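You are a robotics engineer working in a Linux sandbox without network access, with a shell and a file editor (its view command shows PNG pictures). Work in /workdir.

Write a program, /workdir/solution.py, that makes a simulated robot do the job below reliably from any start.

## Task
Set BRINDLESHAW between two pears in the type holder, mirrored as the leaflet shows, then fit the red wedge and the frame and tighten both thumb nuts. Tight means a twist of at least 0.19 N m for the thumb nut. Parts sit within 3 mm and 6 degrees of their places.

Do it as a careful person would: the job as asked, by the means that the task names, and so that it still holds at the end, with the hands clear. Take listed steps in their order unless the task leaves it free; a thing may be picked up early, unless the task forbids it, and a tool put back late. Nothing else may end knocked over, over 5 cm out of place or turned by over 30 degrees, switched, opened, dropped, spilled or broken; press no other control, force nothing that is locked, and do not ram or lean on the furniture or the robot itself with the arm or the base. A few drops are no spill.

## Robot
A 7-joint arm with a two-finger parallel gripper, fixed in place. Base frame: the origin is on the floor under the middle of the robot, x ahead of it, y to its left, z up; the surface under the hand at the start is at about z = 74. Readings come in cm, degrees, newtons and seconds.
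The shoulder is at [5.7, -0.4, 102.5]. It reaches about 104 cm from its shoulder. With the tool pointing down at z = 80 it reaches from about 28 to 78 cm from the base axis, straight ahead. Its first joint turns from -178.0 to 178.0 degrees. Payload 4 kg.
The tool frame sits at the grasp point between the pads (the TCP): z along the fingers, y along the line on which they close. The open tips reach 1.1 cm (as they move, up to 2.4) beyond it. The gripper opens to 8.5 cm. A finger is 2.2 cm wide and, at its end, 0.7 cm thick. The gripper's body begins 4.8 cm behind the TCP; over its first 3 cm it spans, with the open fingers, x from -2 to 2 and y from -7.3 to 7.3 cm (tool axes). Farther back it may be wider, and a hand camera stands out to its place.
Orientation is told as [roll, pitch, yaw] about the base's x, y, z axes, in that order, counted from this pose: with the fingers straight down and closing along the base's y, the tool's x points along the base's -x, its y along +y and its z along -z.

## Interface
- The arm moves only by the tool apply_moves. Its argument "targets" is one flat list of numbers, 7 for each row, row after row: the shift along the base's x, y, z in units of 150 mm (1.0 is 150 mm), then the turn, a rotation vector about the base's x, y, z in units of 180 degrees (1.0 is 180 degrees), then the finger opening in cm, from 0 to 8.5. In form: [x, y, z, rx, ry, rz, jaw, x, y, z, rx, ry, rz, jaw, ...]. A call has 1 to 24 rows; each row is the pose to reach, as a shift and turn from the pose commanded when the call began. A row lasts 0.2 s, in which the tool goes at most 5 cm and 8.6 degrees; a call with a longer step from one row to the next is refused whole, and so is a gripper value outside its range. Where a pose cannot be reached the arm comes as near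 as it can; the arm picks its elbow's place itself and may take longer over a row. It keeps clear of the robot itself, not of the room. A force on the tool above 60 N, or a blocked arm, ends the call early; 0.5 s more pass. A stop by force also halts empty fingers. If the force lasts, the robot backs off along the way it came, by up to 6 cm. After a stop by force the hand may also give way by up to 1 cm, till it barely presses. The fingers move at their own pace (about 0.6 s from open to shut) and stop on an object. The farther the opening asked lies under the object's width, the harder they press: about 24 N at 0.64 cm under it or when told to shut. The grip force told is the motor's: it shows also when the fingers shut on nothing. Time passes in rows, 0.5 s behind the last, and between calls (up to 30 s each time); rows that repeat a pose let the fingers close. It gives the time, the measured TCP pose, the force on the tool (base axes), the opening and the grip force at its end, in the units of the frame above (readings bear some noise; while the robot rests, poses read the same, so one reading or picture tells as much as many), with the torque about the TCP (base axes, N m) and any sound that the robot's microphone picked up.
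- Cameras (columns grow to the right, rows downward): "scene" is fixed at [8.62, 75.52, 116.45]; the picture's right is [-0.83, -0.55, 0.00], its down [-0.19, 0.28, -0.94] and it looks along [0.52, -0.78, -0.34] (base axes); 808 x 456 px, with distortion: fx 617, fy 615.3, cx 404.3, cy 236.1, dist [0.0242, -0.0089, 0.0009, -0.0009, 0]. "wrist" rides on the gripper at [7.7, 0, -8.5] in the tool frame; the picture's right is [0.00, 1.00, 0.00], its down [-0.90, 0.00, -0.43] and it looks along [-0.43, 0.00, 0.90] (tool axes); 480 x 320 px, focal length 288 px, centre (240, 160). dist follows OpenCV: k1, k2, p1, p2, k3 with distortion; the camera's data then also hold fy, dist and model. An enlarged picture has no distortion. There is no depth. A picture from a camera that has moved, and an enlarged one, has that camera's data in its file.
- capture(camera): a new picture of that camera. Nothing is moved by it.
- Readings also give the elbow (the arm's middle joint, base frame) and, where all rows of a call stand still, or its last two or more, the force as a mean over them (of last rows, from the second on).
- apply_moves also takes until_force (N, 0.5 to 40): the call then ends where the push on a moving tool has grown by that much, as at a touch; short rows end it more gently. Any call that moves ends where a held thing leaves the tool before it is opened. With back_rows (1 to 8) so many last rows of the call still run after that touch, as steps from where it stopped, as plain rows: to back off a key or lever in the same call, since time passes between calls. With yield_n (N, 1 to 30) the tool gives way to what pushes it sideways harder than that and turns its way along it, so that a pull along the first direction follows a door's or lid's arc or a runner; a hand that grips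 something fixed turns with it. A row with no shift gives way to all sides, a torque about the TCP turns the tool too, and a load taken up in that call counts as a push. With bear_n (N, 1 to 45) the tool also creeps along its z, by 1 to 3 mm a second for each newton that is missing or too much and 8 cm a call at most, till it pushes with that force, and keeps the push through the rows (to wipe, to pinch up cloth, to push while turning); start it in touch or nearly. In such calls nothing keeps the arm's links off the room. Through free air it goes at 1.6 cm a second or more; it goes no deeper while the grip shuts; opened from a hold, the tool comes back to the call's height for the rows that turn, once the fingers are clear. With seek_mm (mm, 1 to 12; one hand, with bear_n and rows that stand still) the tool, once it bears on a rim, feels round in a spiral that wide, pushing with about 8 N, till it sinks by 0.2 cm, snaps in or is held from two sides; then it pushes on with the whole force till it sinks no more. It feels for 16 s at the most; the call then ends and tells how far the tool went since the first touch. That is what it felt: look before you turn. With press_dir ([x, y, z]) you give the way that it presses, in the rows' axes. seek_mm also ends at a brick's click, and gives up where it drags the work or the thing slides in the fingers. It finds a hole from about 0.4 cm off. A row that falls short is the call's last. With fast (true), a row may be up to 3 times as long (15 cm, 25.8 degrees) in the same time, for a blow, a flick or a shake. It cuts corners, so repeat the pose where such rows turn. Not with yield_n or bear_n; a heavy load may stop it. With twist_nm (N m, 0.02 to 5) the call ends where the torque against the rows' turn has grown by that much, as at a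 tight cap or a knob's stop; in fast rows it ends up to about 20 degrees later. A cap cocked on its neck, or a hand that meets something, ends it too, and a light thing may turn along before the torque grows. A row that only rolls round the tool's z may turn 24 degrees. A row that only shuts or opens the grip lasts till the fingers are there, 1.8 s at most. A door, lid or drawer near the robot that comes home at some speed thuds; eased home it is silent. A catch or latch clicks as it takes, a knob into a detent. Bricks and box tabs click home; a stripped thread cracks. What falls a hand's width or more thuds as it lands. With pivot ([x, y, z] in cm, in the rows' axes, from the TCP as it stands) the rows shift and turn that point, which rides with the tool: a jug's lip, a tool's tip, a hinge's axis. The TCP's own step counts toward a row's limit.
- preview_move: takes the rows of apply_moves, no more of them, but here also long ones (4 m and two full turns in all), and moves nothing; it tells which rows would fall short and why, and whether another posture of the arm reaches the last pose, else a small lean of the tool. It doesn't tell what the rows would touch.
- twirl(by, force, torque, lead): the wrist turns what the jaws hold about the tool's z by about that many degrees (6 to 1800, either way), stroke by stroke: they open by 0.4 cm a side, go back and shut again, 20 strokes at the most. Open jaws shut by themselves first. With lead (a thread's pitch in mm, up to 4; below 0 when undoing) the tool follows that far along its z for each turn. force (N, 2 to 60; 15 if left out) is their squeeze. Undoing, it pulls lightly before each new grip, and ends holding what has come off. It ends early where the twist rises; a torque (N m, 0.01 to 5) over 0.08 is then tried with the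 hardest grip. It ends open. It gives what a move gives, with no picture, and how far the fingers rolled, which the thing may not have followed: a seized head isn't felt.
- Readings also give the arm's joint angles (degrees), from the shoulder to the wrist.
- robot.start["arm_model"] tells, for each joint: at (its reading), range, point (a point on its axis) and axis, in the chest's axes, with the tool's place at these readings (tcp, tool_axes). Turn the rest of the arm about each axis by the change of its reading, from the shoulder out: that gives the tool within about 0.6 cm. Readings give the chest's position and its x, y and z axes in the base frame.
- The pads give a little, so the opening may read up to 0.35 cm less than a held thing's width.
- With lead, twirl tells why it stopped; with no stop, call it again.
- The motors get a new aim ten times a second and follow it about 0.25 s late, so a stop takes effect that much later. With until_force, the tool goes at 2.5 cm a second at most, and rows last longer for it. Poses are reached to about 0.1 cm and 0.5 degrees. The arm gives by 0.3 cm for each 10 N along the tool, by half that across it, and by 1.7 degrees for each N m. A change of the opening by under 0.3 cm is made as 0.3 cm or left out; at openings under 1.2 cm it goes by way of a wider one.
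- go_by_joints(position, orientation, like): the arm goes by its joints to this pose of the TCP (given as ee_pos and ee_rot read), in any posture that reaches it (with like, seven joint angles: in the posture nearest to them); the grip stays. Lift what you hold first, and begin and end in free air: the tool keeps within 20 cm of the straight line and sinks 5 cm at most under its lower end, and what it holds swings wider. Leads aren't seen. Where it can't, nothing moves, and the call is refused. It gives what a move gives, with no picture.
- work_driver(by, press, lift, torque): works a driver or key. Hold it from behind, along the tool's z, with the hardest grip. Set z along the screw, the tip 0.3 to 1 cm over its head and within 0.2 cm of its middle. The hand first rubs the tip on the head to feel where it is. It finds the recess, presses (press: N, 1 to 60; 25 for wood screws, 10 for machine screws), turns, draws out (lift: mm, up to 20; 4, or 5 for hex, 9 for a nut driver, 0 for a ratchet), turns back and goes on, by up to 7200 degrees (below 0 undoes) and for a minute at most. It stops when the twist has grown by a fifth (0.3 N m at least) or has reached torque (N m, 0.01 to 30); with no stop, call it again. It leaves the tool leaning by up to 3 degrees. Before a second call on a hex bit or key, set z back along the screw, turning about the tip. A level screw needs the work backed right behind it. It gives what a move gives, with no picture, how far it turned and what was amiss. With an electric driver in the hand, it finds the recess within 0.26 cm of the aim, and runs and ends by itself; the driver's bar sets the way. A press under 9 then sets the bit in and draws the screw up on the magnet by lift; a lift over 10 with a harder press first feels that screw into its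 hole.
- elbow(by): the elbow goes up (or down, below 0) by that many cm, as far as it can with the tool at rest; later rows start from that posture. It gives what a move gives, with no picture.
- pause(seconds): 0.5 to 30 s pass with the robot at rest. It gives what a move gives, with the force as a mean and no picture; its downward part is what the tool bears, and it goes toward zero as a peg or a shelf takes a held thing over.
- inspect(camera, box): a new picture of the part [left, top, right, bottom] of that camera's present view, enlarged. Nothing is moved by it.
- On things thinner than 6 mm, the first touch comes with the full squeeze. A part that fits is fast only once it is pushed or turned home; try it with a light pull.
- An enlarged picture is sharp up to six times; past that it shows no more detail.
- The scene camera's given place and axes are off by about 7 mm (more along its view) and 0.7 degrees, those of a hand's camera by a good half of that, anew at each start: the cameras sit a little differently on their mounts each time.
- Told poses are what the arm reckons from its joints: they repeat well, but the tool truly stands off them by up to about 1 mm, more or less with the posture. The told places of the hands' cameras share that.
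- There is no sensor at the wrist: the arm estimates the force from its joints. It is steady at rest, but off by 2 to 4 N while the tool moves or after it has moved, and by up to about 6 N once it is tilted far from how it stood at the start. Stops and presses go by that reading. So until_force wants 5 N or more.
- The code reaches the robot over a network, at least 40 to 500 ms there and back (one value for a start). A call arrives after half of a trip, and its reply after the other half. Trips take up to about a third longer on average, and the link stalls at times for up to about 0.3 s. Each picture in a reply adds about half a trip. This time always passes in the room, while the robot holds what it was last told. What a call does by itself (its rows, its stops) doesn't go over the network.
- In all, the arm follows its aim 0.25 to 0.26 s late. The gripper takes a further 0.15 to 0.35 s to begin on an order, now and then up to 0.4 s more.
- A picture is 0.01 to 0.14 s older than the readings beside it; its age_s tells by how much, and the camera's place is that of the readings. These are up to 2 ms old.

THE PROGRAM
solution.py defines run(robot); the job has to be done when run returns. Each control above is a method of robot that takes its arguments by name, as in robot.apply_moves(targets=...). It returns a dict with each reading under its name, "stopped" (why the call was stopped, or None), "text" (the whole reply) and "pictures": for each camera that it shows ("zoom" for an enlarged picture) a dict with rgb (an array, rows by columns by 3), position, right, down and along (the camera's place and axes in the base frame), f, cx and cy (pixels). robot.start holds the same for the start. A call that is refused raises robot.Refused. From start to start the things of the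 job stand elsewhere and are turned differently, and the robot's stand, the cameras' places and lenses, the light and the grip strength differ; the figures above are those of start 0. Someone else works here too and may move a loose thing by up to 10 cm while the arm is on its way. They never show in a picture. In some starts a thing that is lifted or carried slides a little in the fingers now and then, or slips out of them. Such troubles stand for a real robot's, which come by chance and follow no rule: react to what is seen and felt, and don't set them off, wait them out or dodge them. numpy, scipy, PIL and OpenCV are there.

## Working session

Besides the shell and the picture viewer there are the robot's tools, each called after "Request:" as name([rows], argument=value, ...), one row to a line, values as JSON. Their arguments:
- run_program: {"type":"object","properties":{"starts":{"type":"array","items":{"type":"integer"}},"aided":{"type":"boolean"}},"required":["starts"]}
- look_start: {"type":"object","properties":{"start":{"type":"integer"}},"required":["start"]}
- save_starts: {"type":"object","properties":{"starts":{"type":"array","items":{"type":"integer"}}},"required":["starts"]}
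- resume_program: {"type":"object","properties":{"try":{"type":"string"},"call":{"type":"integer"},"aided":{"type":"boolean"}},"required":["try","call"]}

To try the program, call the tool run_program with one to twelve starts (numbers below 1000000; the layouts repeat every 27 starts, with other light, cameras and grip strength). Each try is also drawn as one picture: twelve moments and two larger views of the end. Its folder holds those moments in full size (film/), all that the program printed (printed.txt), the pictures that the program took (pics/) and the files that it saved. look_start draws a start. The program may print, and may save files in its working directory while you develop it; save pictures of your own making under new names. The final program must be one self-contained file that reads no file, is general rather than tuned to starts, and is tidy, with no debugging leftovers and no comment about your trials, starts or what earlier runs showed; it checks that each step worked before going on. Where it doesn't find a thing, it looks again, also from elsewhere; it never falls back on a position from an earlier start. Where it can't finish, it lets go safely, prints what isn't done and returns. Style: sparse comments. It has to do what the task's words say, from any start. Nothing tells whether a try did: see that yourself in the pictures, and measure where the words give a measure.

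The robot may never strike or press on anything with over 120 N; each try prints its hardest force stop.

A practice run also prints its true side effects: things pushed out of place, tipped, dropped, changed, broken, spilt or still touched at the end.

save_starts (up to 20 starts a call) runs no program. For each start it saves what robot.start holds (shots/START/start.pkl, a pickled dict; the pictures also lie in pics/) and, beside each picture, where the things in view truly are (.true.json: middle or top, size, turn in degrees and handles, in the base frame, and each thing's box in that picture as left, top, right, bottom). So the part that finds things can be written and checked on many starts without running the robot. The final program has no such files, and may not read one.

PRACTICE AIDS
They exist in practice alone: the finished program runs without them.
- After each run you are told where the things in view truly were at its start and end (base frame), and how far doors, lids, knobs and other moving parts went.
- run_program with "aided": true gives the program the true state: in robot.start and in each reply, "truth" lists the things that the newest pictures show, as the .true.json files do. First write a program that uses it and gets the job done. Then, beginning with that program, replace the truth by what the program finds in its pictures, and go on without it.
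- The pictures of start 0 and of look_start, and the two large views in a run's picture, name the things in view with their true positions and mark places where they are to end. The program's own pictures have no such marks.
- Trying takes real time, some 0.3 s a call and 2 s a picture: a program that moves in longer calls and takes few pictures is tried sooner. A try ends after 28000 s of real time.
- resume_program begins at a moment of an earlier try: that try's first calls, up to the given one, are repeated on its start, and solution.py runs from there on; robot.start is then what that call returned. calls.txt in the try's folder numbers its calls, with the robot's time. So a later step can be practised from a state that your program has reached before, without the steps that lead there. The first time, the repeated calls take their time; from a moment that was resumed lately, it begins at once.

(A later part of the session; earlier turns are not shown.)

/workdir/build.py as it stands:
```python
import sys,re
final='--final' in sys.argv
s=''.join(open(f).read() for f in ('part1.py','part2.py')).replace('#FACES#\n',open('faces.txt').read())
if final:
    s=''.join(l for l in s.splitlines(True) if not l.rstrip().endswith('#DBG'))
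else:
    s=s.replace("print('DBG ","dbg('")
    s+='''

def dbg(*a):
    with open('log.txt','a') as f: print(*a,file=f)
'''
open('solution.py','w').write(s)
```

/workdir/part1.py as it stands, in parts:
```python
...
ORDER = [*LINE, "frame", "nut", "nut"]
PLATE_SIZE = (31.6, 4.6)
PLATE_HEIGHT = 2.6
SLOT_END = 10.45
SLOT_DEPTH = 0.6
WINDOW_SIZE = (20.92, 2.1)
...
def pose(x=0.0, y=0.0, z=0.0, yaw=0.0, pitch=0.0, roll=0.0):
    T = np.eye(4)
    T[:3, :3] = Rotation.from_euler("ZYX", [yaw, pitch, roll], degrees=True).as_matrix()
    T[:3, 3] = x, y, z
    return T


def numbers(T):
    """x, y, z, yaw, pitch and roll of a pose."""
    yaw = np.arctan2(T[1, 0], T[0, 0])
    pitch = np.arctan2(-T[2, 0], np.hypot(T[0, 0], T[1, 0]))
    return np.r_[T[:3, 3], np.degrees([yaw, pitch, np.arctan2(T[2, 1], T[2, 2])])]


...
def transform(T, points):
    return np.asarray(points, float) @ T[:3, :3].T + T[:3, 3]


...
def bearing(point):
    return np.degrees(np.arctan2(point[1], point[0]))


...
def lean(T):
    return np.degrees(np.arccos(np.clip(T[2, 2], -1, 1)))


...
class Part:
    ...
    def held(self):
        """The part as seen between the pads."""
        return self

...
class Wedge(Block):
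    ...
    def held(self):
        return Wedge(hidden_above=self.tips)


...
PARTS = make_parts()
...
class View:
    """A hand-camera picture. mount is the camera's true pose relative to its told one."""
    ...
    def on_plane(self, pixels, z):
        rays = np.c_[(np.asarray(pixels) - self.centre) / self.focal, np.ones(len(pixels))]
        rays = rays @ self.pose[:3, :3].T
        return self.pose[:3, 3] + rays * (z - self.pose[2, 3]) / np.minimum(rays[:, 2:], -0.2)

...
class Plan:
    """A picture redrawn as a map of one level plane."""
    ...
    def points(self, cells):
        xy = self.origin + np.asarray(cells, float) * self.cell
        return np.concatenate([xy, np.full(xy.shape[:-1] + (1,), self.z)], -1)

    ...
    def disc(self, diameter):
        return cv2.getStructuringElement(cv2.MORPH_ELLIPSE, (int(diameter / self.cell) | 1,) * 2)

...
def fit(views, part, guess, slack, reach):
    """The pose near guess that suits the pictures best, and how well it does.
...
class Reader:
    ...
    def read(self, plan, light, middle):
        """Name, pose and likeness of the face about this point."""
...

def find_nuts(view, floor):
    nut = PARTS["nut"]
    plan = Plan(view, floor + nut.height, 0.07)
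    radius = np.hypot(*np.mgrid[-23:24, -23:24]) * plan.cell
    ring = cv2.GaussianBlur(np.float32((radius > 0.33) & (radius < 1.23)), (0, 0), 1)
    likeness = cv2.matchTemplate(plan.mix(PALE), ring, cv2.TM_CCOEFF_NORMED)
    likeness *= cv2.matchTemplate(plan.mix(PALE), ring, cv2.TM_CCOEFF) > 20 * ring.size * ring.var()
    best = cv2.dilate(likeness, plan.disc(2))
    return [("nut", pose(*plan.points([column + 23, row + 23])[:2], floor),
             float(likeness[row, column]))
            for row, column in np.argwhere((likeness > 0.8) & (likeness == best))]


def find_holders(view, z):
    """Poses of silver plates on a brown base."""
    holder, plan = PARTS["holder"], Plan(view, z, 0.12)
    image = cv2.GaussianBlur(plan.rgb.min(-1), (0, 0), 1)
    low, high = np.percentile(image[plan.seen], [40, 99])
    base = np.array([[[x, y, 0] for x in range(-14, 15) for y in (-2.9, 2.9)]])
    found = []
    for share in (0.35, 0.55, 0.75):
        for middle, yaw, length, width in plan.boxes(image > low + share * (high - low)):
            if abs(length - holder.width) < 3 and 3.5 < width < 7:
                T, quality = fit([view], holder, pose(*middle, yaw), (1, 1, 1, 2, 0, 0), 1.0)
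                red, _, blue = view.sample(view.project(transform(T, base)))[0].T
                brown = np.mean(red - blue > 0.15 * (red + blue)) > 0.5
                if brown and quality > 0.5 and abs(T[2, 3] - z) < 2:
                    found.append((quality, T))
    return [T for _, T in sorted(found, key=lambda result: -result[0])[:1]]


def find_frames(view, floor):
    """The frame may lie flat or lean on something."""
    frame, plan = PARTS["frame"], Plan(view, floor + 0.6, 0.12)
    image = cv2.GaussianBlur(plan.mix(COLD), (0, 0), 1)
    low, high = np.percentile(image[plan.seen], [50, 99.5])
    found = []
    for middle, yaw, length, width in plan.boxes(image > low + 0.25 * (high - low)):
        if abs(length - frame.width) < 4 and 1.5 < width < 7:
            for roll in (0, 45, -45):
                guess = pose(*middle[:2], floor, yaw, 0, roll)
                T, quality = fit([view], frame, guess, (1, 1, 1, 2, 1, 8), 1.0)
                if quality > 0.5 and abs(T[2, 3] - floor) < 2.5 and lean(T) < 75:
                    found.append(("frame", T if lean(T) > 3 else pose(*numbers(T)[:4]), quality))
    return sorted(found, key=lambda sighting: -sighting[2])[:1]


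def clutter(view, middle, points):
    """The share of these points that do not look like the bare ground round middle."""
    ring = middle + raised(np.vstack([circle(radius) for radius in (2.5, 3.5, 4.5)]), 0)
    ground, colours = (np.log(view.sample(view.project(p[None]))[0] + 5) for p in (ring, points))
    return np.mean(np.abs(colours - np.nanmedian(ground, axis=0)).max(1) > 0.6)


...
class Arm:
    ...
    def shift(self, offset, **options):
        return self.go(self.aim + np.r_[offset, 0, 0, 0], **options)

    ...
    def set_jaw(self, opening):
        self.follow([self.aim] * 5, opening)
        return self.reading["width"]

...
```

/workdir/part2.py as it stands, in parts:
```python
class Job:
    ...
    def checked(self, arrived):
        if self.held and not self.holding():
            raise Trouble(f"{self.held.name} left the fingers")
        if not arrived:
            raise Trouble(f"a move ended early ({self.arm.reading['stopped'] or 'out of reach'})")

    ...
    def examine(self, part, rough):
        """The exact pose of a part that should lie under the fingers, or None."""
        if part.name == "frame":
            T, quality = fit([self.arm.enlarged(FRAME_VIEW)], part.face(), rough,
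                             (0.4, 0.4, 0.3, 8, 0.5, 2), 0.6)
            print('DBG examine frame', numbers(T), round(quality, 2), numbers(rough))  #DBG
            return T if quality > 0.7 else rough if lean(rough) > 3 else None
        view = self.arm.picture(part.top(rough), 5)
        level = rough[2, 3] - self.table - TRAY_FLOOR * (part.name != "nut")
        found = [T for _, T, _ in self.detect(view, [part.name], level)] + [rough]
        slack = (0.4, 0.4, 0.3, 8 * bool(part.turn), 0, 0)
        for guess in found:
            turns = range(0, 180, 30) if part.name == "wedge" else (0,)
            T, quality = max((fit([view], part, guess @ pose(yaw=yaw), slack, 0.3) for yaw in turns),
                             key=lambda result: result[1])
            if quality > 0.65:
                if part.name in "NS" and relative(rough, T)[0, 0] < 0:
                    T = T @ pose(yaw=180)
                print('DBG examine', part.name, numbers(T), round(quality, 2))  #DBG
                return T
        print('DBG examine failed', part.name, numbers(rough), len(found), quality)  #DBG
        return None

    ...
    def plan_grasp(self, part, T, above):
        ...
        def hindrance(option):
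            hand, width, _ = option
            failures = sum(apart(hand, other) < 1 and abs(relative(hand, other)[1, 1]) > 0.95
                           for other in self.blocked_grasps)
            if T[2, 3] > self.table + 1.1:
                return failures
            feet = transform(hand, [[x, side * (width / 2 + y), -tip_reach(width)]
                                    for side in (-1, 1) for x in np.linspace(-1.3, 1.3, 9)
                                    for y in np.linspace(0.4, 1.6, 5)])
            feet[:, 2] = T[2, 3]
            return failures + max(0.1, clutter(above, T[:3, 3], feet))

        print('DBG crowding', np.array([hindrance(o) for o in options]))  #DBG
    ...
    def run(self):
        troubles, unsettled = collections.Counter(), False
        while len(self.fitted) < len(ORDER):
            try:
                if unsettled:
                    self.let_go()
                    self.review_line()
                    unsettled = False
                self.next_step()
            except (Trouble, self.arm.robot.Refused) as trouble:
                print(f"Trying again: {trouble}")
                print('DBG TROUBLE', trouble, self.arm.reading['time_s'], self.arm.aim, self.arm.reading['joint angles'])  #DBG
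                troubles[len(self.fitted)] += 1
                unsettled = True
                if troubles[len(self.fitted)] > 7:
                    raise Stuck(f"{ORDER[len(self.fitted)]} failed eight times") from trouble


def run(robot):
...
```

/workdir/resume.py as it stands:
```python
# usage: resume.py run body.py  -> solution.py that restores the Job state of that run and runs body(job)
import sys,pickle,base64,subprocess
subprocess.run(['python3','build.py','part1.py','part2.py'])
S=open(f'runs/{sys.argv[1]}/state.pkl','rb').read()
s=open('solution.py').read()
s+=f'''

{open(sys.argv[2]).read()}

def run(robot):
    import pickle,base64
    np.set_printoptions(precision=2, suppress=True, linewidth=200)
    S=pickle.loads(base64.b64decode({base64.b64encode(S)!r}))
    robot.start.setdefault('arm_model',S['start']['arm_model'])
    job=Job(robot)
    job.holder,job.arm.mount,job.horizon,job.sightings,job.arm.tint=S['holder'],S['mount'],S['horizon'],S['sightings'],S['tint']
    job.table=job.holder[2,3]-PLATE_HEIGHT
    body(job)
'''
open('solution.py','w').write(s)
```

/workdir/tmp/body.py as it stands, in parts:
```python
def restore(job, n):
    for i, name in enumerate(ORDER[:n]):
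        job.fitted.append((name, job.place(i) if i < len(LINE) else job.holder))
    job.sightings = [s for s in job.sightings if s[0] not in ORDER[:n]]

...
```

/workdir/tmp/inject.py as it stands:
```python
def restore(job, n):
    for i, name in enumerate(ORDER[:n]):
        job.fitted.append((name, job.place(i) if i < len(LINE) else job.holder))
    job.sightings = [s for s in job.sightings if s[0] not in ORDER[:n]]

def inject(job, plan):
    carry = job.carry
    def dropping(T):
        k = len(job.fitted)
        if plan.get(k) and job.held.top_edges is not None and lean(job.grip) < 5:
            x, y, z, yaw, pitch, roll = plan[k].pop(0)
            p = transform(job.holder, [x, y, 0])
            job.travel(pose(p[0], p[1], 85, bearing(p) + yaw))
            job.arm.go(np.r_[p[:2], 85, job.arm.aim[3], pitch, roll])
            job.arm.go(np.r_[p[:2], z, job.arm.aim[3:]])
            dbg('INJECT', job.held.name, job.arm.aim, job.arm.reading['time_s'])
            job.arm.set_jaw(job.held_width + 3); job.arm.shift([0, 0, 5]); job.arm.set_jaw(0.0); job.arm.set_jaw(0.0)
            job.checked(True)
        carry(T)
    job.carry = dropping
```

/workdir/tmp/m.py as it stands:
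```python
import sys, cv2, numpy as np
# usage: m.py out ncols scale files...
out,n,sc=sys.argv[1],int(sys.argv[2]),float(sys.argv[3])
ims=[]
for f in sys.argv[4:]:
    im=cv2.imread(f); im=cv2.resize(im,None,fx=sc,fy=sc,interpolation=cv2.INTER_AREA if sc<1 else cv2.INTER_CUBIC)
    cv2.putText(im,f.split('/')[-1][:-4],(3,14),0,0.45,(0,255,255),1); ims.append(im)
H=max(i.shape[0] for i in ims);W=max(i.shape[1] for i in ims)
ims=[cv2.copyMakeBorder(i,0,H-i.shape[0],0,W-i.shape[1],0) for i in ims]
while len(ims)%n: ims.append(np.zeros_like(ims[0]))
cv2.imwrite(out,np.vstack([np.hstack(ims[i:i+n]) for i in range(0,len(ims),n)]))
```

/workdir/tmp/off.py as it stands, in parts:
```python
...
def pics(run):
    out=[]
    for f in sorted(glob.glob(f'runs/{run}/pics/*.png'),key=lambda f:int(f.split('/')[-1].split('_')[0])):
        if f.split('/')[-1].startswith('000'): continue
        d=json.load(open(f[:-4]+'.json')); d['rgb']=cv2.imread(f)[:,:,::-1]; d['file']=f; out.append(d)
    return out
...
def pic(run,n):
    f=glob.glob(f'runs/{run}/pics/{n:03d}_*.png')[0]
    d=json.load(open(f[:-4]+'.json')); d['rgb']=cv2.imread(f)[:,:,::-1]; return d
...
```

```bash
cd /workdir && grep -v -E "elbow|^ bring|^line|frame off" runs/029_start13/log.txt | cut -c1-150 | head -100
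```

```text
crowding [0 0 0 0 0 0 0 0 0 0]
examine frame [ 67.72   0.28  75.43 -84.84  -0.13   0.88] 0.97 [ 67.63   0.38  75.23 -84.81  -0.     0.  ]
crowding [0 0 0 0 0 0 0 0 0 0]
gripped frame 4.61 38.6 [ 67.37   3.77  77.68 275.16  -0.13   0.88] [-3.5, -0.1, 1.0] 737.3
INJECT 0 3 [ 59.31   3.45  81.84 271.96   0.     0.  ] 741.0
TROUBLE frame left the fingers 749.3 [ 59.31   3.45  86.84 271.96   0.     0.  ] [-9.2, 42.3, -22.3, 82.1, 17.2, 59.0, 75.2]
crowding [0.1  0.1  0.1  0.1  0.1  0.1  0.16 0.11 0.16 0.11]
examine frame [ 63.07  -0.04  74.03 -90.27   0.19   0.72] 0.95 [ 63.02  -0.26  74.3  -89.94   2.53   8.09]
crowding [0.1  0.1  0.1  0.1  0.1  0.1  0.11 0.1  0.11 0.1 ]
TROUBLE the fingers met something on their way to frame 763.1 [ 63.08   3.42  77.24 269.9   -0.1    0.9 ] [-6.9, 53.4, -19.3, 78.8, 20.5, 50.4, 71.9]
crowding [1.1 0.1 0.1 0.1 0.1 0.1 0.1 0.1 0.1 0.1]
examine frame [ 63.08  -0.07  74.1  -90.28   0.23  -0.57] 0.96 [ 63.03   0.25  74.02 -90.32  -0.     0.  ]
crowding [1.1 0.1 0.1 0.1 0.1 0.1 0.1 0.1 0.1 0.1]
TROUBLE the fingers met something on their way to frame 781.2 [63.16 -3.62 77.16 89.4   0.    0.8 ] [4.4, 53.0, 15.4, 77.4, -15.5, 52.5, -75.8]
crowding [1.1 1.1 0.1 0.1 0.1 0.1 0.1 0.1 0.1 0.1]
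examine frame [ 63.09   0.21  74.09 -90.28  -0.08  -0.38] 1.0 [ 63.03   0.21  74.02 -90.27  -0.     0.  ]
crowding [1.1 1.1 0.1 0.1 0.1 0.1 0.1 0.1 0.1 0.1]
TROUBLE the fingers met something on their way to frame 799.2 [ 61.48   1.23  77.61 269.9   -0.2   -0.4 ] [-8.9, 51.9, -18.6, 81.1, 19.2, 50.5, 74.5]
crowding [1.1 1.1 1.1 0.1 1.1 0.1 0.1 0.1 0.1 0.1]
examine frame [ 63.07  -0.36  74.13 -90.22   0.37  -0.55] 1.0 [ 63.    -0.36  73.98 -90.07   3.48  -0.19]
crowding [1.1 1.1 1.1 0.1 1.1 0.1 0.1 0.1 0.1 0.1]
TROUBLE the fingers met something on their way to frame 817.1 [61.35 -1.4  77.59 89.8  -0.1   0.3 ] [7.4, 50.4, 16.2, 82.5, -16.5, 49.7, -76.2]
crowding [1.1 1.1 1.1 1.1 1.1 1.1 0.1 0.1 0.1 0.1]
examine frame [ 63.07  -0.39  74.04 -90.3    0.29  -1.79] 0.89 [ 63.02  -0.39  73.94 -90.1    3.47  -0.6 ]
crowding [1.1 1.1 1.1 1.1 1.1 1.1 0.1 0.1 0.1 0.1]
gripped frame 1.25 27.8 [ 64.8    0.59  76.46 269.7    0.29  -1.07] [-3.4, 0.7, 2.3] 837.0
held frame [-0.   -0.1  -0.04 -0.42 -0.25  0.12] 1.01 tight 0.96  841.3
crowding [0.1 0.1 0.1 0.1 0.1 0.1 0.1 0.1 0.1 0.1]
examine frame [ 44.97   0.31  74.08 -90.    -0.33   0.75] 0.96 [ 44.91   0.55  73.91 -89.93  -0.     0.  ]
crowding [0.1 0.1 0.1 0.1 0.1 0.1 0.1 0.1 0.1 0.1]
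gripped frame 4.61 38.1 [ 44.94   3.82  76.32 270.    -0.33   0.75] [-3.1, -0.2, 2.2] 869.5
INJECT 0 0.7 [ 57.13   3.45  81.84 269.96  -0.    -0.  ] 873.6
TROUBLE frame left the fingers 882.0 [ 57.13   3.45  86.84 269.96  -0.    -0.  ] [-5.7, 38.7, -15.3, 87.3, 11.2, 55.6, 77.7]
crowding [0 0 0 0 0 0 0 0]
examine frame [ 58.8    0.31  76.71 -89.99  -0.03 -43.65] 0.77 [ 58.74   0.3   76.77 -89.96  -0.37 -43.16]
crowding [0 0 0 0 0 0 0 0]
gripped frame 1.36 34.4 [ 58.68   1.31  80.08 270.01  -0.03 -26.19] [-2.8, 1.2, 3.5] 898.5
held frame [ 0.   -0.08 -0.05  0.27 -0.15 -0.25] 0.97 tight 0.92  906.7
crowding [0.1 0.1 0.1 0.1 0.1 0.1 0.1 0.1 0.1 0.1]
examine frame [ 44.96  -0.13  74.06 -90.4   -0.26   0.63] 0.96 [ 44.92  -0.24  73.89 -90.36  -0.     0.  ]
crowding [0.1 0.1 0.1 0.1 0.1 0.1 0.1 0.1 0.1 0.1]
gripped frame 4.61 38.2 [ 44.96   3.38  76.31 269.6   -0.26   0.63] [-0.9, -0.5, 1.8] 939.8
INJECT 0 5.5 [ 61.81   3.45  81.84 271.96  -0.    -0.  ] 944.1
TROUBLE frame left the fingers 952.5 [ 61.81   3.45  86.84 271.96  -0.    -0.  ] [-4.7, 44.3, -14.9, 75.9, 11.6, 61.7, 80.3]
crowding [0.47 1.47 1.62 1.73 0.61 0.74 0.12 0.24 0.16 0.24]
examine frame [ 62.03   0.1   74.73 -90.07   0.15 -17.4 ] 0.95 [ 62.02   0.1   74.76 -89.95   0.47 -17.49]
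crowding [1.42 1.43 1.61 1.73 0.61 0.76 0.11 0.24 0.14 0.26]
gripped frame 1.28 25.7 [ 64.08   1.1   76.66 269.93   0.15 -10.44] [-0.9, -0.3, 2.0] 969.0
held frame [ 0.   -0.08 -0.08  0.1  -0.08  0.17] 1.0 tight 0.95  973.4
crowding [0.1 0.1 0.1 0.1 0.1 0.1 0.1 0.1 0.1 0.1]
examine frame [ 44.98  -0.    74.08 -89.93  -0.29   0.41] 0.95 [ 44.91   0.16  73.96 -89.86  -0.     0.  ]
crowding [0.1 0.1 0.1 0.1 0.1 0.1 0.1 0.1 0.1 0.1]
gripped frame 4.61 38.3 [ 44.96   3.51  76.32 270.07  -0.29   0.41] [-2.0, 0.4, 2.2] 1001.4
INJECT 0 8 [ 64.25   3.44  81.84 272.96   0.    -0.  ] 1005.7
TROUBLE frame left the fingers 1014.2 [ 64.25   3.44  86.84 272.96   0.    -0.  ] [-3.4, 47.0, -13.2, 69.7, 10.4, 64.7, 82.7]
crowding [1.1  0.18 0.1  0.1  0.1  0.1  1.1  1.13 0.13 1.13]
examine frame [ 64.03  -0.33  74.78 -93.18  -0.22  18.08] 1.0 [ 63.91  -0.32  74.76 -93.2   -0.68  18.38]
crowding [1.1  0.27 0.1  0.1  0.1  0.1  1.1  1.1  0.1  1.1 ]
gripped frame 1.28 31.8 [ 65.21   0.62  77.73 266.82  -0.22  10.85] [-3.3, 1.3, 2.5] 1030.1
held frame [ 0.    0.01 -0.02 -0.15  0.06 -0.11] 1.05 tight 1.0  1034.4
crowding [0.1 0.1 0.1 0.1 0.1 0.1 0.1 0.1 0.1 0.1]
examine frame [ 44.91  -0.09  74.08 -90.2   -0.27   0.59] 0.96 [ 44.83   0.11  73.91 -90.16  -0.     0.  ]
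crowding [0.1 0.1 0.1 0.1 0.1 0.1 0.1 0.1 0.1 0.1]
gripped frame 4.61 38.3 [ 44.9    3.42  76.32 269.8   -0.27   0.59] [-0.1, 1.3, -0.3] 1062.1
INJECT 0.5 1.7 [ 58.13   2.74  82.14 269.96   5.    -0.  ] 1066.2
TROUBLE frame left the fingers 1074.6 [ 58.13   2.74  87.14 269.96   5.    -0.  ] [-12.1, 40.2, -20.6, 85.3, 9.9, 56.4, 80.9]
crowding [1.14 1.18 0.1  0.1  0.1  0.1  1.18 1.2  1.18 1.2 ]
examine frame [ 63.06  -0.46  74.13 -88.91  -0.2   -0.59] 1.0 [ 63.05  -0.46  74.17 -88.98  -0.78   9.57]
crowding [1.12 1.2  1.16 1.2  1.16 1.2  0.1  0.1  0.1  0.1 ]
gripped frame 1.25 26.5 [ 64.73   0.58  76.58 271.09  -0.2   -0.35] [-1.3, 0.1, -0.2] 1090.4
held frame [ 0.   -0.06 -0.1   0.01 -0.36 -0.01] 0.97 tight 0.92  1094.7
crowding [0.1 0.1 0.1 0.1 0.1 0.1 0.1 0.1 0.1 0.1]
examine frame [ 44.91  -0.15  74.19 -89.74  -1.46   0.06] 0.96 [ 44.92   0.23  73.95 -89.75  -3.76   0.08]
crowding [0.1 0.1 0.1 0.1 0.1 0.1 0.1 0.1 0.1 0.1]
gripped frame 4.61 38.5 [ 44.9    3.41  76.36 270.26  -1.46   0.06] [-2.2, 0.2, 0.3] 1122.4
INJECT 0 4.2 [ 60.63   3.45  81.84 269.96  -0.    -0.  ] 1126.5
TROUBLE frame left the fingers 1134.7 [ 60.63   3.45  86.84 269.96  -0.    -0.  ] [-7.6, 43.4, -20.1, 79.0, 15.7, 60.4, 74.6]
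crowding [1.1  1.1  1.11 1.1  1.11 1.1  0.1  0.1  0.1  0.1 ]
examine frame [ 63.05  -0.31  74.03 -89.28   0.33  -1.79] 0.89 [ 63.01  -0.3   74.21 -88.97   3.25  -1.26]
crowding [1.1  1.1  1.13 1.1  1.13 1.1  0.1  0.1  0.1  0.1 ]
gripped frame 1.25 26.0 [ 64.76   0.7   76.45 270.72   0.33  -1.07] [-1.7, -0.8, 2.5] 1150.7
held frame [ 0.   -0.07 -0.08  0.15 -0.43  0.16] 1.02 tight 0.97  1155.1
crowding [0.1 0.1 0.1 0.1 0.1 0.1 0.1 0.1 0.1 0.1]
examine frame [ 44.97   0.21  74.07 -90.34  -0.31   0.44] 0.96 [ 44.93   0.3   73.86 -90.29  -0.     0.  ]
crowding [0.1 0.1 0.1 0.1 0.1 0.1 0.1 0.1 0.1 0.1]
gripped frame 4.61 38.3 [ 44.98   3.72  76.31 269.66  -0.31   0.44] [-1.4, -0.2, 1.4] 1183.6
INJECT 0 0 [ 56.43   3.45  81.84 269.96   0.     0.  ] 1187.5
TROUBLE frame left the fingers 1196.1 [ 56.43   3.45  86.84 269.96   0.     0.  ] [-5.1, 37.7, -14.3, 89.1, 10.4, 54.5, 77.9]
crowding [0 0 0 0 0 0 0 0 0 0]
examine frame [ 56.44   0.05  76.75 -90.04  -0.48  -1.44] 0.84 [ 56.37   0.04  76.46 -89.96  -0.     0.  ]
crowding [0 0 0 0 0 0 0 0 0 0]
gripped frame 4.61 38.2 [ 56.5    3.57  78.98 269.96  -0.48  -1.44] [-2.3, -0.6, 0.8] 1211.9
held frame [-0.01 -0.07  0.02 -0.07 -0.33  0.21] 0.94 tight 0.89  1215.2
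held frame [ 0.05  0.01 -0.06  0.01  0.02  0.38] 0.94 tight 0.89  1217.9
held frame [-0.06  0.03 -0.07  0.02  0.38  0.37] 0.93 tight 0.88  1220.0
held frame [ 0.05 -0.01  0.01  0.04  0.33  0.49] 0.89 tight 0.84  1222.0
held frame [-0.03  0.02 -0.03  0.03  0.29  0.4 ] 0.89 tight 0.84  1224.0
frame sits [ 0.04 -0.03 -0.07  0.02 -0.    0.  ] 0.8737373737373737
```

```bash
cd /workdir && python3 - <<'E'
s=open('part2.py').read()
s=s.replace('''            return failures + max(0.1, clutter(above, T[:3, 3], feet))
''','''            on_base = (np.abs(transform(np.linalg.inv(self.holder), feet)[:, :2]) < BASE_HALF).all(1)
            return failures + on_base.mean() + max(0.1, clutter(above, T[:3, 3], feet))
''')
open('part2.py','w').write(s)
s=open('part1.py').read()
s=s.replace('''PLATE_HEIGHT = 2.6
''','''PLATE_HEIGHT = 2.6
BASE_HALF = (17.5, 4.2)
''')
s=s.replace("T if lean(T) > 3 else","T if lean(T) > 5 else")
open('part1.py','w').write(s)
E
cat > tmp/f.py <<'E'
import sys; sys.path.insert(0,'tmp')
from off import *
S=pickle.load(open('runs/023_start13/state.pkl','rb'))
v=View(pic('026_start13',465),S['mount'],S['tint'])
H=S['holder']
v=View(pic('023_start13',int(sys.argv[1])),S['mount'],S['tint']) if len(sys.argv)>1 else View(pic('026_start13',459),S['mount'],S['tint'])
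for z in (74,75,75.5):
  print(z,transform(np.linalg.inv(H),v.on_plane([[122,191],[408,209],[125,129]],z)))
E
python3 build.py; python3 tmp/f.py
cat tmp/inject.py > tmp/body.py; cat >> tmp/body.py <<'E'
def body(job):
    restore(job, 15)
    carry = job.carry
    plan = [(8.3, 9), (3, 3.2), (5, 0), (12, 1), (13, 4.3), (14.6, 0.5), (-2, 1.4), (16.2,0)]
    def dropping(T):
        if plan and job.held.name == 'nut' and T[2, 3] > 76:
            x, y = plan.pop(0)
            G = T.copy(); G[:2, 3] = transform(job.holder, [x, y, 0])[:2]
            carry(G)
            dbg('INJECT', x, y, job.arm.aim, job.arm.reading['time_s'])
            job.arm.set_jaw(job.held_width + 1.5); job.arm.shift([0, 0, 5]); job.arm.set_jaw(0.0); job.arm.set_jaw(0.0)
            job.checked(True)
        carry(T)
    job.carry = dropping
    ORDER[16:] = []
    job.run()
E
python3 resume.py 023_start13 tmp/body.py; sed -i 's/troubles\[len(self.fitted)\] > 7/troubles[len(self.fitted)] > 15/' solution.py
```

```text
74 [[-18.02  -4.01  -2.58]
 [ 18.23  -4.18  -2.58]
 [-18.1    3.84  -2.58]]
75 [[-17.66  -3.88  -1.58]
 [ 17.71  -4.04  -1.58]
 [-17.73   3.77  -1.58]]
75.5 [[-17.48  -3.82  -1.08]
 [ 17.44  -3.98  -1.08]
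 [-17.55   3.74  -1.08]]
```

Request:
resume_program(try="023_start13", call=397)

```text
start 13: the program crashed; ended at 1114 s after 227 calls; force stops 0; side effects: none; picture: runs/030_start13/film.png
truly, at the start (base frame, cm): pear ornament middle [51.4, 34.6, 75.6], turned 122.0 degrees; letter b type middle [58.7, 31.1, 75.6], turned 30.0 degrees; letter r type middle [60.4, -28.7, 75.6], turned -90.0 degrees; letter i type middle [46.0, 32.7, 75.6], turned -75.0 degrees; letter n type middle [66.5, -39.9, 75.6], turned 106.0 degrees; letter d type middle [47.9, 27.3, 75.6], turned -73.0 degrees; letter l type middle [60.6, -34.4, 75.6], turned 174.0 degrees; letter e type middle [66.3, -34.2, 75.6], turned -82.0 degrees; letter s type middle [53.3, 29.2, 75.6], turned -61.0 degrees; letter h type middle [54.9, 41.9, 75.6], turned -82.0 degrees; letter a type middle [44.2, 38.1, 75.6], turned -157.0 degrees; letter w type middle [49.5, 40.0, 75.6], turned -84.0 degrees; pear ornament middle [60.8, -40.1, 75.6], turned -84.0 degrees; locking wedge middle [54.9, -34.6, 75.4], turned 2.0 degrees; locking frame middle [67.8, 0.3, 75.7], turned -85.0 degrees; thumb nut middle [75.7, 13.3, 74.5], turned -113.0 degrees
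truly, at the end (base frame, cm): pear ornament middle [56.5, -9.8, 77.2], turned -90.0 degrees; letter b type middle [56.5, -8.3, 77.2], turned -90.0 degrees; letter r type middle [56.5, -6.7, 77.2], turned -90.0 degrees; letter i type middle [56.5, -5.5, 77.2], turned -90.0 degrees; letter n type middle [56.5, -4.3, 77.2], turned -90.0 degrees; letter d type middle [56.5, -2.7, 77.2], turned -90.0 degrees; letter l type middle [56.5, -1.3, 77.2], turned -90.0 degrees; letter e type middle [56.5, 0.1, 77.2], turned -90.0 degrees; letter s type middle [56.5, 1.6, 77.2], turned -90.0 degrees; letter h type middle [56.5, 3.1, 77.2], turned -90.0 degrees; letter a type middle [56.5, 4.7, 77.2], turned -90.0 degrees; letter w type middle [56.5, 6.6, 77.2], turned -90.0 degrees; pear ornament middle [56.5, 8.4, 77.2], turned -90.0 degrees; locking wedge middle [56.5, 9.7, 77.0], turned 90.0 degrees; locking frame middle [56.6, 0.0, 76.9], turned -90.0 degrees; thumb nut middle [66.0, -2.9, 74.7], turned -161.0 degrees
Trying again: nut left the fingers
Trying again: nut left the fingers
Trying again: nut left the fingers
Traceback (most recent call last):
  File "solution.py", line 1521, in run
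    body(job)
    ~~~~^^^^^
  File "solution.py", line 1510, in body
    job.run()
    ~~~~~~~^^
  File "solution.py", line 1447, in run
    self.next_step()
    ~~~~~~~~~~~~~~^^
  File "solution.py", line 1424, in next_step
    self.fit_nut(1 if done == len(LINE) + 1 else -1)
    ~~~~~~~~~~~~^^^^^^^^^^^^^^^^^^^^^^^^^^^^^^^^^^^^
  File "solution.py", line 1383, in fit_nut
    self.take(nut)
    ~~~~~~~~~^^^^^
  File "solution.py", line 1148, in take
    T, hand, width, working = self.find(part)
                              ~~~~~~~~~^^^^^^
  File "solution.py", line 1125, in find
    raise Stuck(f"{part.name} was not found")
<run_path>.Stuck: nut was not found
```

```bash
cd /workdir && grep -v -E "elbow|^ bring|^line|frame off|crowding" runs/030_start13/log.txt | cut -c1-150 | head -100; cat > tmp/ls.py <<'E'
import sys; sys.path.insert(0,'tmp')
from off import *
for p in pics(sys.argv[1])[:int(sys.argv[2])]: print(p['file'].split('/')[-1][:3],round(p['f']),np.round(p['position']).astype(int).tolist(),end='; ')
E
python3 tmp/ls.py 030_start13 30
```

```text
examine nut [75.63 13.29 74.03  0.   -0.    0.  ] 0.94
gripped nut 2.55 37.6 [ 75.63  13.29  76.66 129.97   0.     0.  ] [-1.4, 0.4, 3.9] 775.8
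INJECT 8.3 9 [ 65.42  -8.35  83.81 276.02   0.     0.  ] 782.7
TROUBLE nut left the fingers 791.1 [ 65.42  -8.35  88.81 276.02   0.     0.  ] [-17.2, 48.4, -19.5, 64.6, 15.4, 69.2, 94.1]
examine nut [62.81 -6.56 74.04  0.   -0.    0.  ] 1.0
gripped nut 2.55 38.2 [ 62.81  -6.56  76.67 174.04   0.     0.  ] [-0.4, 1.1, 1.0] 806.2
INJECT 3 3.2 [ 59.63  -3.05  83.81 276.02   0.     0.  ] 812.0
TROUBLE nut left the fingers 820.4 [ 59.63  -3.05  88.81 276.02   0.     0.  ] [-15.2, 40.5, -20.9, 80.8, 15.5, 61.0, 87.3]
examine failed nut [65.85 -3.   73.98  0.   -0.    0.  ] 2 0.45535714285714285
candidates nut None [('nut', [65.9, -3.0]), ('nut', [76.6, -23.0])]
examine failed nut [65.86 -3.01 73.98  0.   -0.    0.  ] 2 0.4642857142857143
examine nut [ 76.64 -23.05  74.04   0.    -0.     0.  ] 0.93
gripped nut 2.49 37.5 [ 76.13 -22.89  76.84 163.26  25.5    0.  ] [-0.4, 1.4, 3.2] 851.8
held nut [ 0.09  0.08 -0.07 -0.    0.02 -0.  ] 0.73 tight 0.68  857.7
examine nut [44.99 -0.04 74.02  0.   -0.    0.  ] 0.94
gripped nut 2.61 38.4 [ 44.99  -0.04  76.65 179.94   0.     0.  ] [-1.0, 0.5, 2.1] 883.3
INJECT 5 0 [ 56.43  -5.05  83.81 276.02   0.     0.  ] 889.0
TROUBLE nut left the fingers 897.1 [ 56.43  -5.05  88.81 276.02   0.     0.  ] [-32.9, 44.5, -48.2, 86.8, 35.3, 64.5, 73.7]
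not seen from above nut [56.43 -5.05 73.98  0.   -0.    0.  ]
candidates nut None [('nut', [65.8, -3.0])]
examine failed nut [65.84 -3.   73.98  0.   -0.    0.  ] 2 0.45535714285714285
candidates nut 61 [('nut', [65.8, -2.9])]
examine failed nut [65.84 -3.   73.98  0.   -0.    0.  ] 2 0.4732142857142857
candidates nut 48 [('nut', [65.9, -3.0])]
examine failed nut [65.81 -2.97 73.98  0.   -0.    0.  ] 2 0.4642857142857143
candidates nut 72 [('nut', [65.8, -2.9])]
examine failed nut [65.85 -2.99 73.98  0.   -0.    0.  ] 2 0.4642857142857143
candidates nut 38 [('nut', [65.6, -3.0])]
examine failed nut [65.87 -2.98 73.98  0.   -0.    0.  ] 2 0.45535714285714285
451 288 [56, 0, 105]; 453 553 [76, 13, 105]; 455 1173 [80, 7, 90]; 466 553 [65, -8, 105]; 468 1173 [70, -7, 90]; 480 553 [60, -3, 105]; 482 1173 [73, -3, 90]; 484 288 [60, -3, 114]; 485 512 [60, -3, 114]; 486 512 [60, -3, 114]; 487 576 [60, -3, 114]; 489 553 [66, -3, 105]; 491 1173 [73, -3, 90]; 493 553 [77, -23, 105]; 495 1227 [79, -24, 93]; 502 1001 [45, 3, 93]; 509 552 [45, 0, 105]; 511 1173 [52, 0, 90]; 524 553 [56, -5, 105]; 527 288 [56, -5, 114]; 528 512 [56, -5, 114]; 529 512 [56, -5, 114]; 530 576 [56, -5, 114]; 533 553 [66, -3, 105]; 535 1173 [73, -3, 90]; 537 288 [36, -49, 121]; 538 576 [36, -49, 121]; 539 576 [36, -49, 121]; 542 288 [49, -37, 121]; 543 576 [49, -37, 121]; 
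```

```bash
cd /workdir && python3 tmp/m.py tmp/a.png 3 1 runs/030_start13/pics/{480,482,524,527,533,535}_*.png
```

```text
(no output)
```

View /workdir/tmp/a.png

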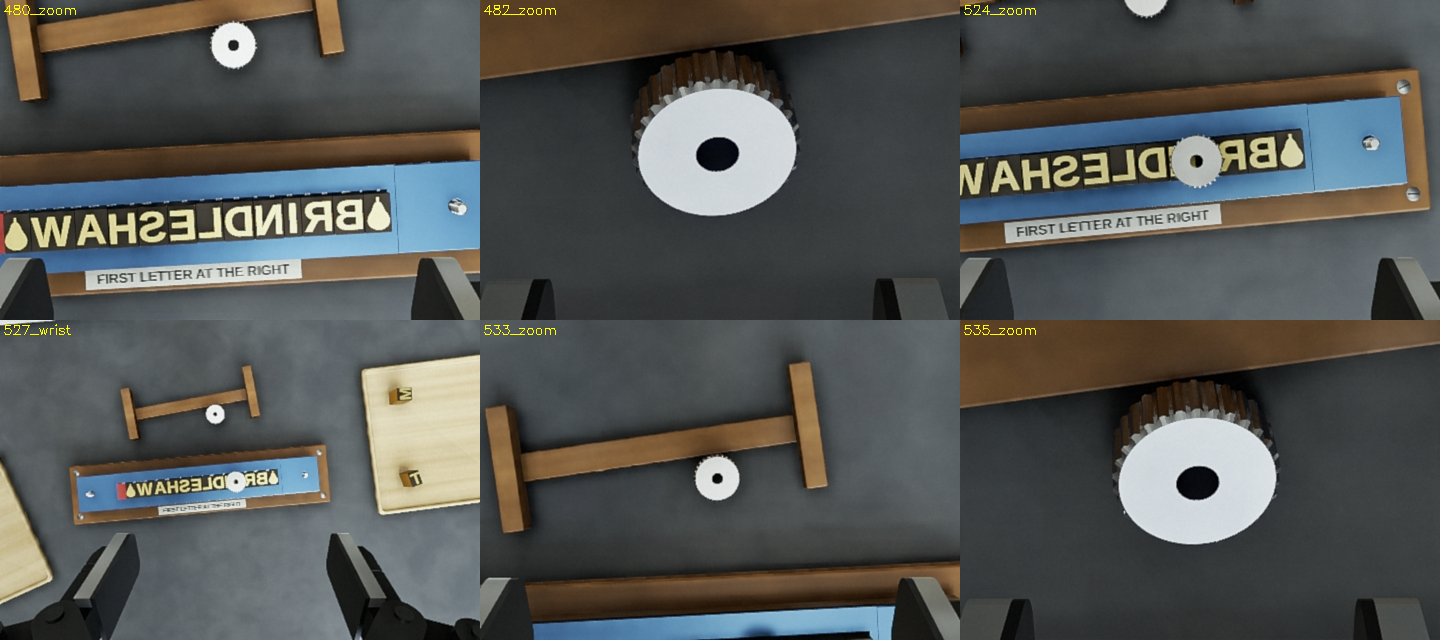

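```bash
cd /workdir && python3 build.py && cat > tmp/f.py <<'E'
import sys; sys.path.insert(0,'tmp')
from off import *
def find_nuts2(view, floor, thr=0.6):
    plan = Plan(view, floor + PARTS["nut"].height, 0.07)
    white = plan.rgb.min(-1)
    radius = np.hypot(*np.mgrid[-23:24, -23:24]) * plan.cell
    ring = cv2.GaussianBlur(np.float32((radius > 0.33) & (radius < 1.23)), (0, 0), 1)
    likeness = cv2.matchTemplate(white, ring, cv2.TM_CCOEFF_NORMED)
    likeness *= cv2.matchTemplate(white, ring, cv2.TM_CCOEFF) > 20 * ring.size * ring.var()
    best = cv2.dilate(likeness, plan.disc(2))
    return [(plan.points([column + 23, row + 23])[:2].round(1).tolist(), round(float(likeness[row, column]),2))
            for row, column in np.argwhere((likeness > thr) & (likeness == best))]
S=pickle.load(open('runs/023_start13/state.pkl','rb'))
for n in (480,524,528,529,530):
    v=View(pic('030_start13',n),S['mount'],S['tint'])
    for l in (0,2.6,4.1): print(n,l,find_nuts2(v,74+l))
v=View(pic('030_start13',482),S['mount'],S['tint'])
nut=PARTS['nut']
for p,r in ((0,0),(20,0),(-20,0),(0,20),(0,-20)):
    T,q=fit([v],nut,pose(65.85,-3,74.0,0,p,r),(0.4,0.4,0.4,0,8,8),0.3); print(p,r,numbers(T),q)
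for run in sorted(glob.glob('runs/02[13]_*')):
    run=run[5:]
    S=pickle.load(open(f'runs/{run}/state.pkl','rb'))
    out=[]
    for p in pics(run)[:45]:
        if 560<p['f']<590:
            v=View(p,S['mount'],S['tint'])
            out+=[x for x in find_nuts2(v,74) if np.hypot(*x[0])<S['horizon'][round(bearing(x[0]))]]
    print(run,out)
E
python3 tmp/f.py
```

```text
480 0 [([65.9, -3.0], 0.98)]
480 2.6 [([65.4, -3.0], 0.94)]
480 4.1 [([65.0, -3.1], 0.86)]
524 0 [([56.3, -5.0], 0.73)]
524 2.6 [([56.3, -5.0], 0.87)]
524 4.1 [([56.3, -5.0], 0.91)]
528 0 [([56.2, -5.0], 0.76), ([65.8, -3.0], 0.97)]
528 2.6 [([56.3, -5.0], 0.86), ([65.2, -3.1], 0.97)]
528 4.1 [([56.3, -5.0], 0.88), ([64.9, -3.2], 0.93)]
529 0 [([56.2, -5.0], 0.77), ([65.8, -3.1], 0.81)]
529 2.6 [([56.3, -5.0], 0.86), ([65.2, -3.2], 0.78)]
529 4.1 [([56.3, -5.0], 0.89), ([64.9, -3.3], 0.74)]
530 0 [([56.2, -5.0], 0.77)]
530 2.6 [([56.3, -5.1], 0.86)]
530 4.1 [([56.3, -5.0], 0.88)]
0 0 [66.05 -2.92 74.27 -0.   -9.9   5.04] 1.0
20 0 [66.39 -2.99 75.16  0.   14.39  1.25] 0.4375
-20 0 [66.05 -2.92 74.28  0.   -9.95  5.04] 1.0
0 20 [66.05 -2.92 74.28 -3.53 -9.59  5.67] 1.0
0 -20 [ 66.04  -2.92  74.27   3.75 -10.19   4.3 ] 1.0
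021_start10 [([66.6, -27.4], 0.96), ([52.7, -19.1], 0.6), ([66.6, -27.4], 0.98), ([70.2, 14.1], 0.98), ([52.3, -20.5], 0.66), ([70.2, 14.1], 0.97), ([40.0, 24.4], 0.6), ([56.9, 40.0], 0.6)]
021_start2 [([59.8, -22.6], 0.63), ([70.7, -23.9], 0.98), ([69.9, 0.2], 0.99), ([53.0, -21.0], 0.6), ([69.9, 0.2], 0.97), ([44.3, 74.9], 0.62)]
021_start4 [([58.0, 14.2], 0.62), ([76.6, 18.8], 0.98), ([79.0, -7.6], 0.96)]
021_start5 [([57.9, 14.1], 0.61), ([76.6, 17.2], 0.98), ([75.7, -4.0], 0.98)]
021_start6 [([61.3, -27.7], 0.61), ([70.4, -29.3], 0.98), ([70.1, -0.5], 0.99), ([70.2, -0.4], 0.97)]
021_start8 [([52.8, -19.2], 0.62), ([67.3, -23.1], 0.98), ([72.6, 10.1], 0.98), ([72.6, 10.1], 0.99)]
023_start11 [([68.1, -28.1], 0.81), ([50.3, -19.2], 0.61), ([68.2, -28.1], 0.96), ([68.4, 15.4], 0.96)]
023_start13 [([35.5, -80.7], 0.63), ([76.5, -23.1], 0.95), ([76.5, -22.9], 0.91), ([75.6, 13.3], 0.97), ([75.5, 13.3], 0.97), ([55.5, 33.7], 0.6)]
023_start14 [([80.0, -21.5], 0.94), ([60.2, -24.8], 0.61), ([80.0, -21.4], 0.94), ([70.8, 5.2], 0.97), ([70.8, 5.2], 0.97)]
023_start5 [([75.7, -4.0], 0.98), ([76.6, 17.2], 0.99), ([57.9, 14.1], 0.61)]
```

```bash
cd /workdir && python3 - <<'E'
s=open('part1.py').read()
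old=s[s.index('def find_nuts'):s.index('def find_holders')]
new='''def find_nuts(view, floor):
    """A nut that lies on something higher than the floor shows it by its size."""
    nut = PARTS["nut"]
    plan = Plan(view, floor + nut.height, 0.07)
    white = plan.rgb.min(-1)
    radius = np.hypot(*np.mgrid[-23:24, -23:24]) * plan.cell
    ring = cv2.GaussianBlur(np.float32((radius > 0.33) & (radius < 1.23)), (0, 0), 1)
    likeness = cv2.matchTemplate(white, ring, cv2.TM_CCOEFF_NORMED)
    likeness *= cv2.matchTemplate(white, ring, cv2.TM_CCOEFF) > 20 * ring.size * ring.var()
    found = []
    for cell in np.argwhere((likeness > 0.74) & (likeness == cv2.dilate(likeness, plan.disc(2)))):
        T = pose(*plan.points(cell[::-1] + 23)[:2], floor)
        sized, quality = fit([view], nut, T, (0.5, 0.5, 3, 0, 0, 0), 0.3)
        off_floor = quality > 0.5 and 0.9 < sized[2, 3] - floor < 5
        found.append(("nut", sized if off_floor else T, float(likeness[tuple(cell)])))
    return found


'''
s=s.replace(old,new)
open('part1.py','w').write(s)
s=open('part2.py').read()
old=s[s.index('        slack = (0.4, 0.4, 0.3, 8 * bool(part.turn), 0, 0)\n'):s.index('                if part.name in "NS" and relative')]
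new='''        turns = range(0, 180, 30) if part.name == "wedge" else (0,)
        for tilt, guess in itertools.product((0, 8), found):
            slack = (0.4, 0.4, 0.3, 8 * bool(part.turn), tilt, tilt)
            T, quality = max((fit([view], part, guess @ pose(yaw=yaw), slack, 0.3) for yaw in turns),
                             key=lambda result: result[1])
            if quality > (0.8 if tilt else 0.65) and lean(T) < 40:
'''
s=s.replace(old,new)
open('part2.py','w').write(s)
s=open('tmp/body.py').read()
s=s.replace("plan = [(8.3, 9), (3, 3.2),","plan = [(3, 3.2),")
open('tmp/body.py','w').write(s)
E
python3 resume.py 023_start13 tmp/body.py; sed -i 's/troubles\[len(self.fitted)\] > 7/troubles[len(self.fitted)] > 15/' solution.py
```

```text
(no output)
```

Request:
resume_program(try="023_start13", call=397)

```text
start 13: the program crashed; ended at 1229 s after 283 calls; force stops 0; side effects: none; picture: runs/031_start13/film.png
truly, at the start (base frame, cm): pear ornament middle [51.4, 34.6, 75.6], turned 122.0 degrees; letter b type middle [58.7, 31.1, 75.6], turned 30.0 degrees; letter r type middle [60.4, -28.7, 75.6], turned -90.0 degrees; letter i type middle [46.0, 32.7, 75.6], turned -75.0 degrees; letter n type middle [66.5, -39.9, 75.6], turned 106.0 degrees; letter d type middle [47.9, 27.3, 75.6], turned -73.0 degrees; letter l type middle [60.6, -34.4, 75.6], turned 174.0 degrees; letter e type middle [66.3, -34.2, 75.6], turned -82.0 degrees; letter s type middle [53.3, 29.2, 75.6], turned -61.0 degrees; letter h type middle [54.9, 41.9, 75.6], turned -82.0 degrees; letter a type middle [44.2, 38.1, 75.6], turned -157.0 degrees; letter w type middle [49.5, 40.0, 75.6], turned -84.0 degrees; pear ornament middle [60.8, -40.1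, 75.6], turned -84.0 degrees; locking wedge middle [54.9, -34.6, 75.4], turned 2.0 degrees; locking frame middle [67.8, 0.3, 75.7], turned -85.0 degrees; thumb nut middle [75.7, 13.3, 74.5], turned -113.0 degrees
truly, at the end (base frame, cm): pear ornament middle [56.5, -9.8, 77.2], turned -90.0 degrees; letter b type middle [56.5, -8.3, 77.2], turned -90.0 degrees; letter r type middle [56.5, -6.7, 77.2], turned -90.0 degrees; letter i type middle [56.5, -5.5, 77.2], turned -90.0 degrees; letter n type middle [56.5, -4.3, 77.2], turned -90.0 degrees; letter d type middle [56.5, -2.8, 77.2], turned -90.0 degrees; letter l type middle [56.5, -1.3, 77.2], turned -90.0 degrees; letter e type middle [56.5, 0.1, 77.2], turned -90.0 degrees; letter s type middle [56.5, 1.6, 77.2], turned -90.0 degrees; letter h type middle [56.5, 3.1, 77.2], turned -90.0 degrees; letter a type middle [56.5, 4.7, 77.2], turned -90.0 degrees; letter w type middle [56.5, 6.6, 77.2], turned -90.0 degrees; pear ornament middle [56.5, 8.4, 77.2], turned -90.0 degrees; locking wedge middle [56.5, 9.7, 77.0], turned 90.0 degrees; locking frame middle [56.5, 0.0, 76.9], turned -90.0 degrees; thumb nut middle [63.6, -8.7, 75.2], turned 89.0 degrees
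Trying again: nut left the fingers
Trying again: nut left the fingers
Trying again: nut left the fingers
Trying again: the fingers met something on their way to nut
Trying again: the fingers met something on their way to nut
Trying again: the fingers met something on their way to nut
Trying again: nut left the fingers
Trying again: nut left the fingers
Trying again: nut left the fingers
Trying again: nut left the fingers
Traceback (most recent call last):
  File "solution.py", line 1526, in run
    body(job)
    ~~~~^^^^^
  File "solution.py", line 1515, in body
    job.run()
    ~~~~~~~^^
  File "solution.py", line 1452, in run
    self.next_step()
    ~~~~~~~~~~~~~~^^
  File "solution.py", line 1429, in next_step
    self.fit_nut(1 if done == len(LINE) + 1 else -1)
    ~~~~~~~~~~~~^^^^^^^^^^^^^^^^^^^^^^^^^^^^^^^^^^^^
  File "solution.py", line 1388, in fit_nut
    self.take(nut)
    ~~~~~~~~~^^^^^
  File "solution.py", line 1153, in take
    T, hand, width, working = self.find(part)
                              ~~~~~~~~~^^^^^^
  File "solution.py", line 1130, in find
    raise Stuck(f"{part.name} was not found")
<run_path>.Stuck: nut was not found
```

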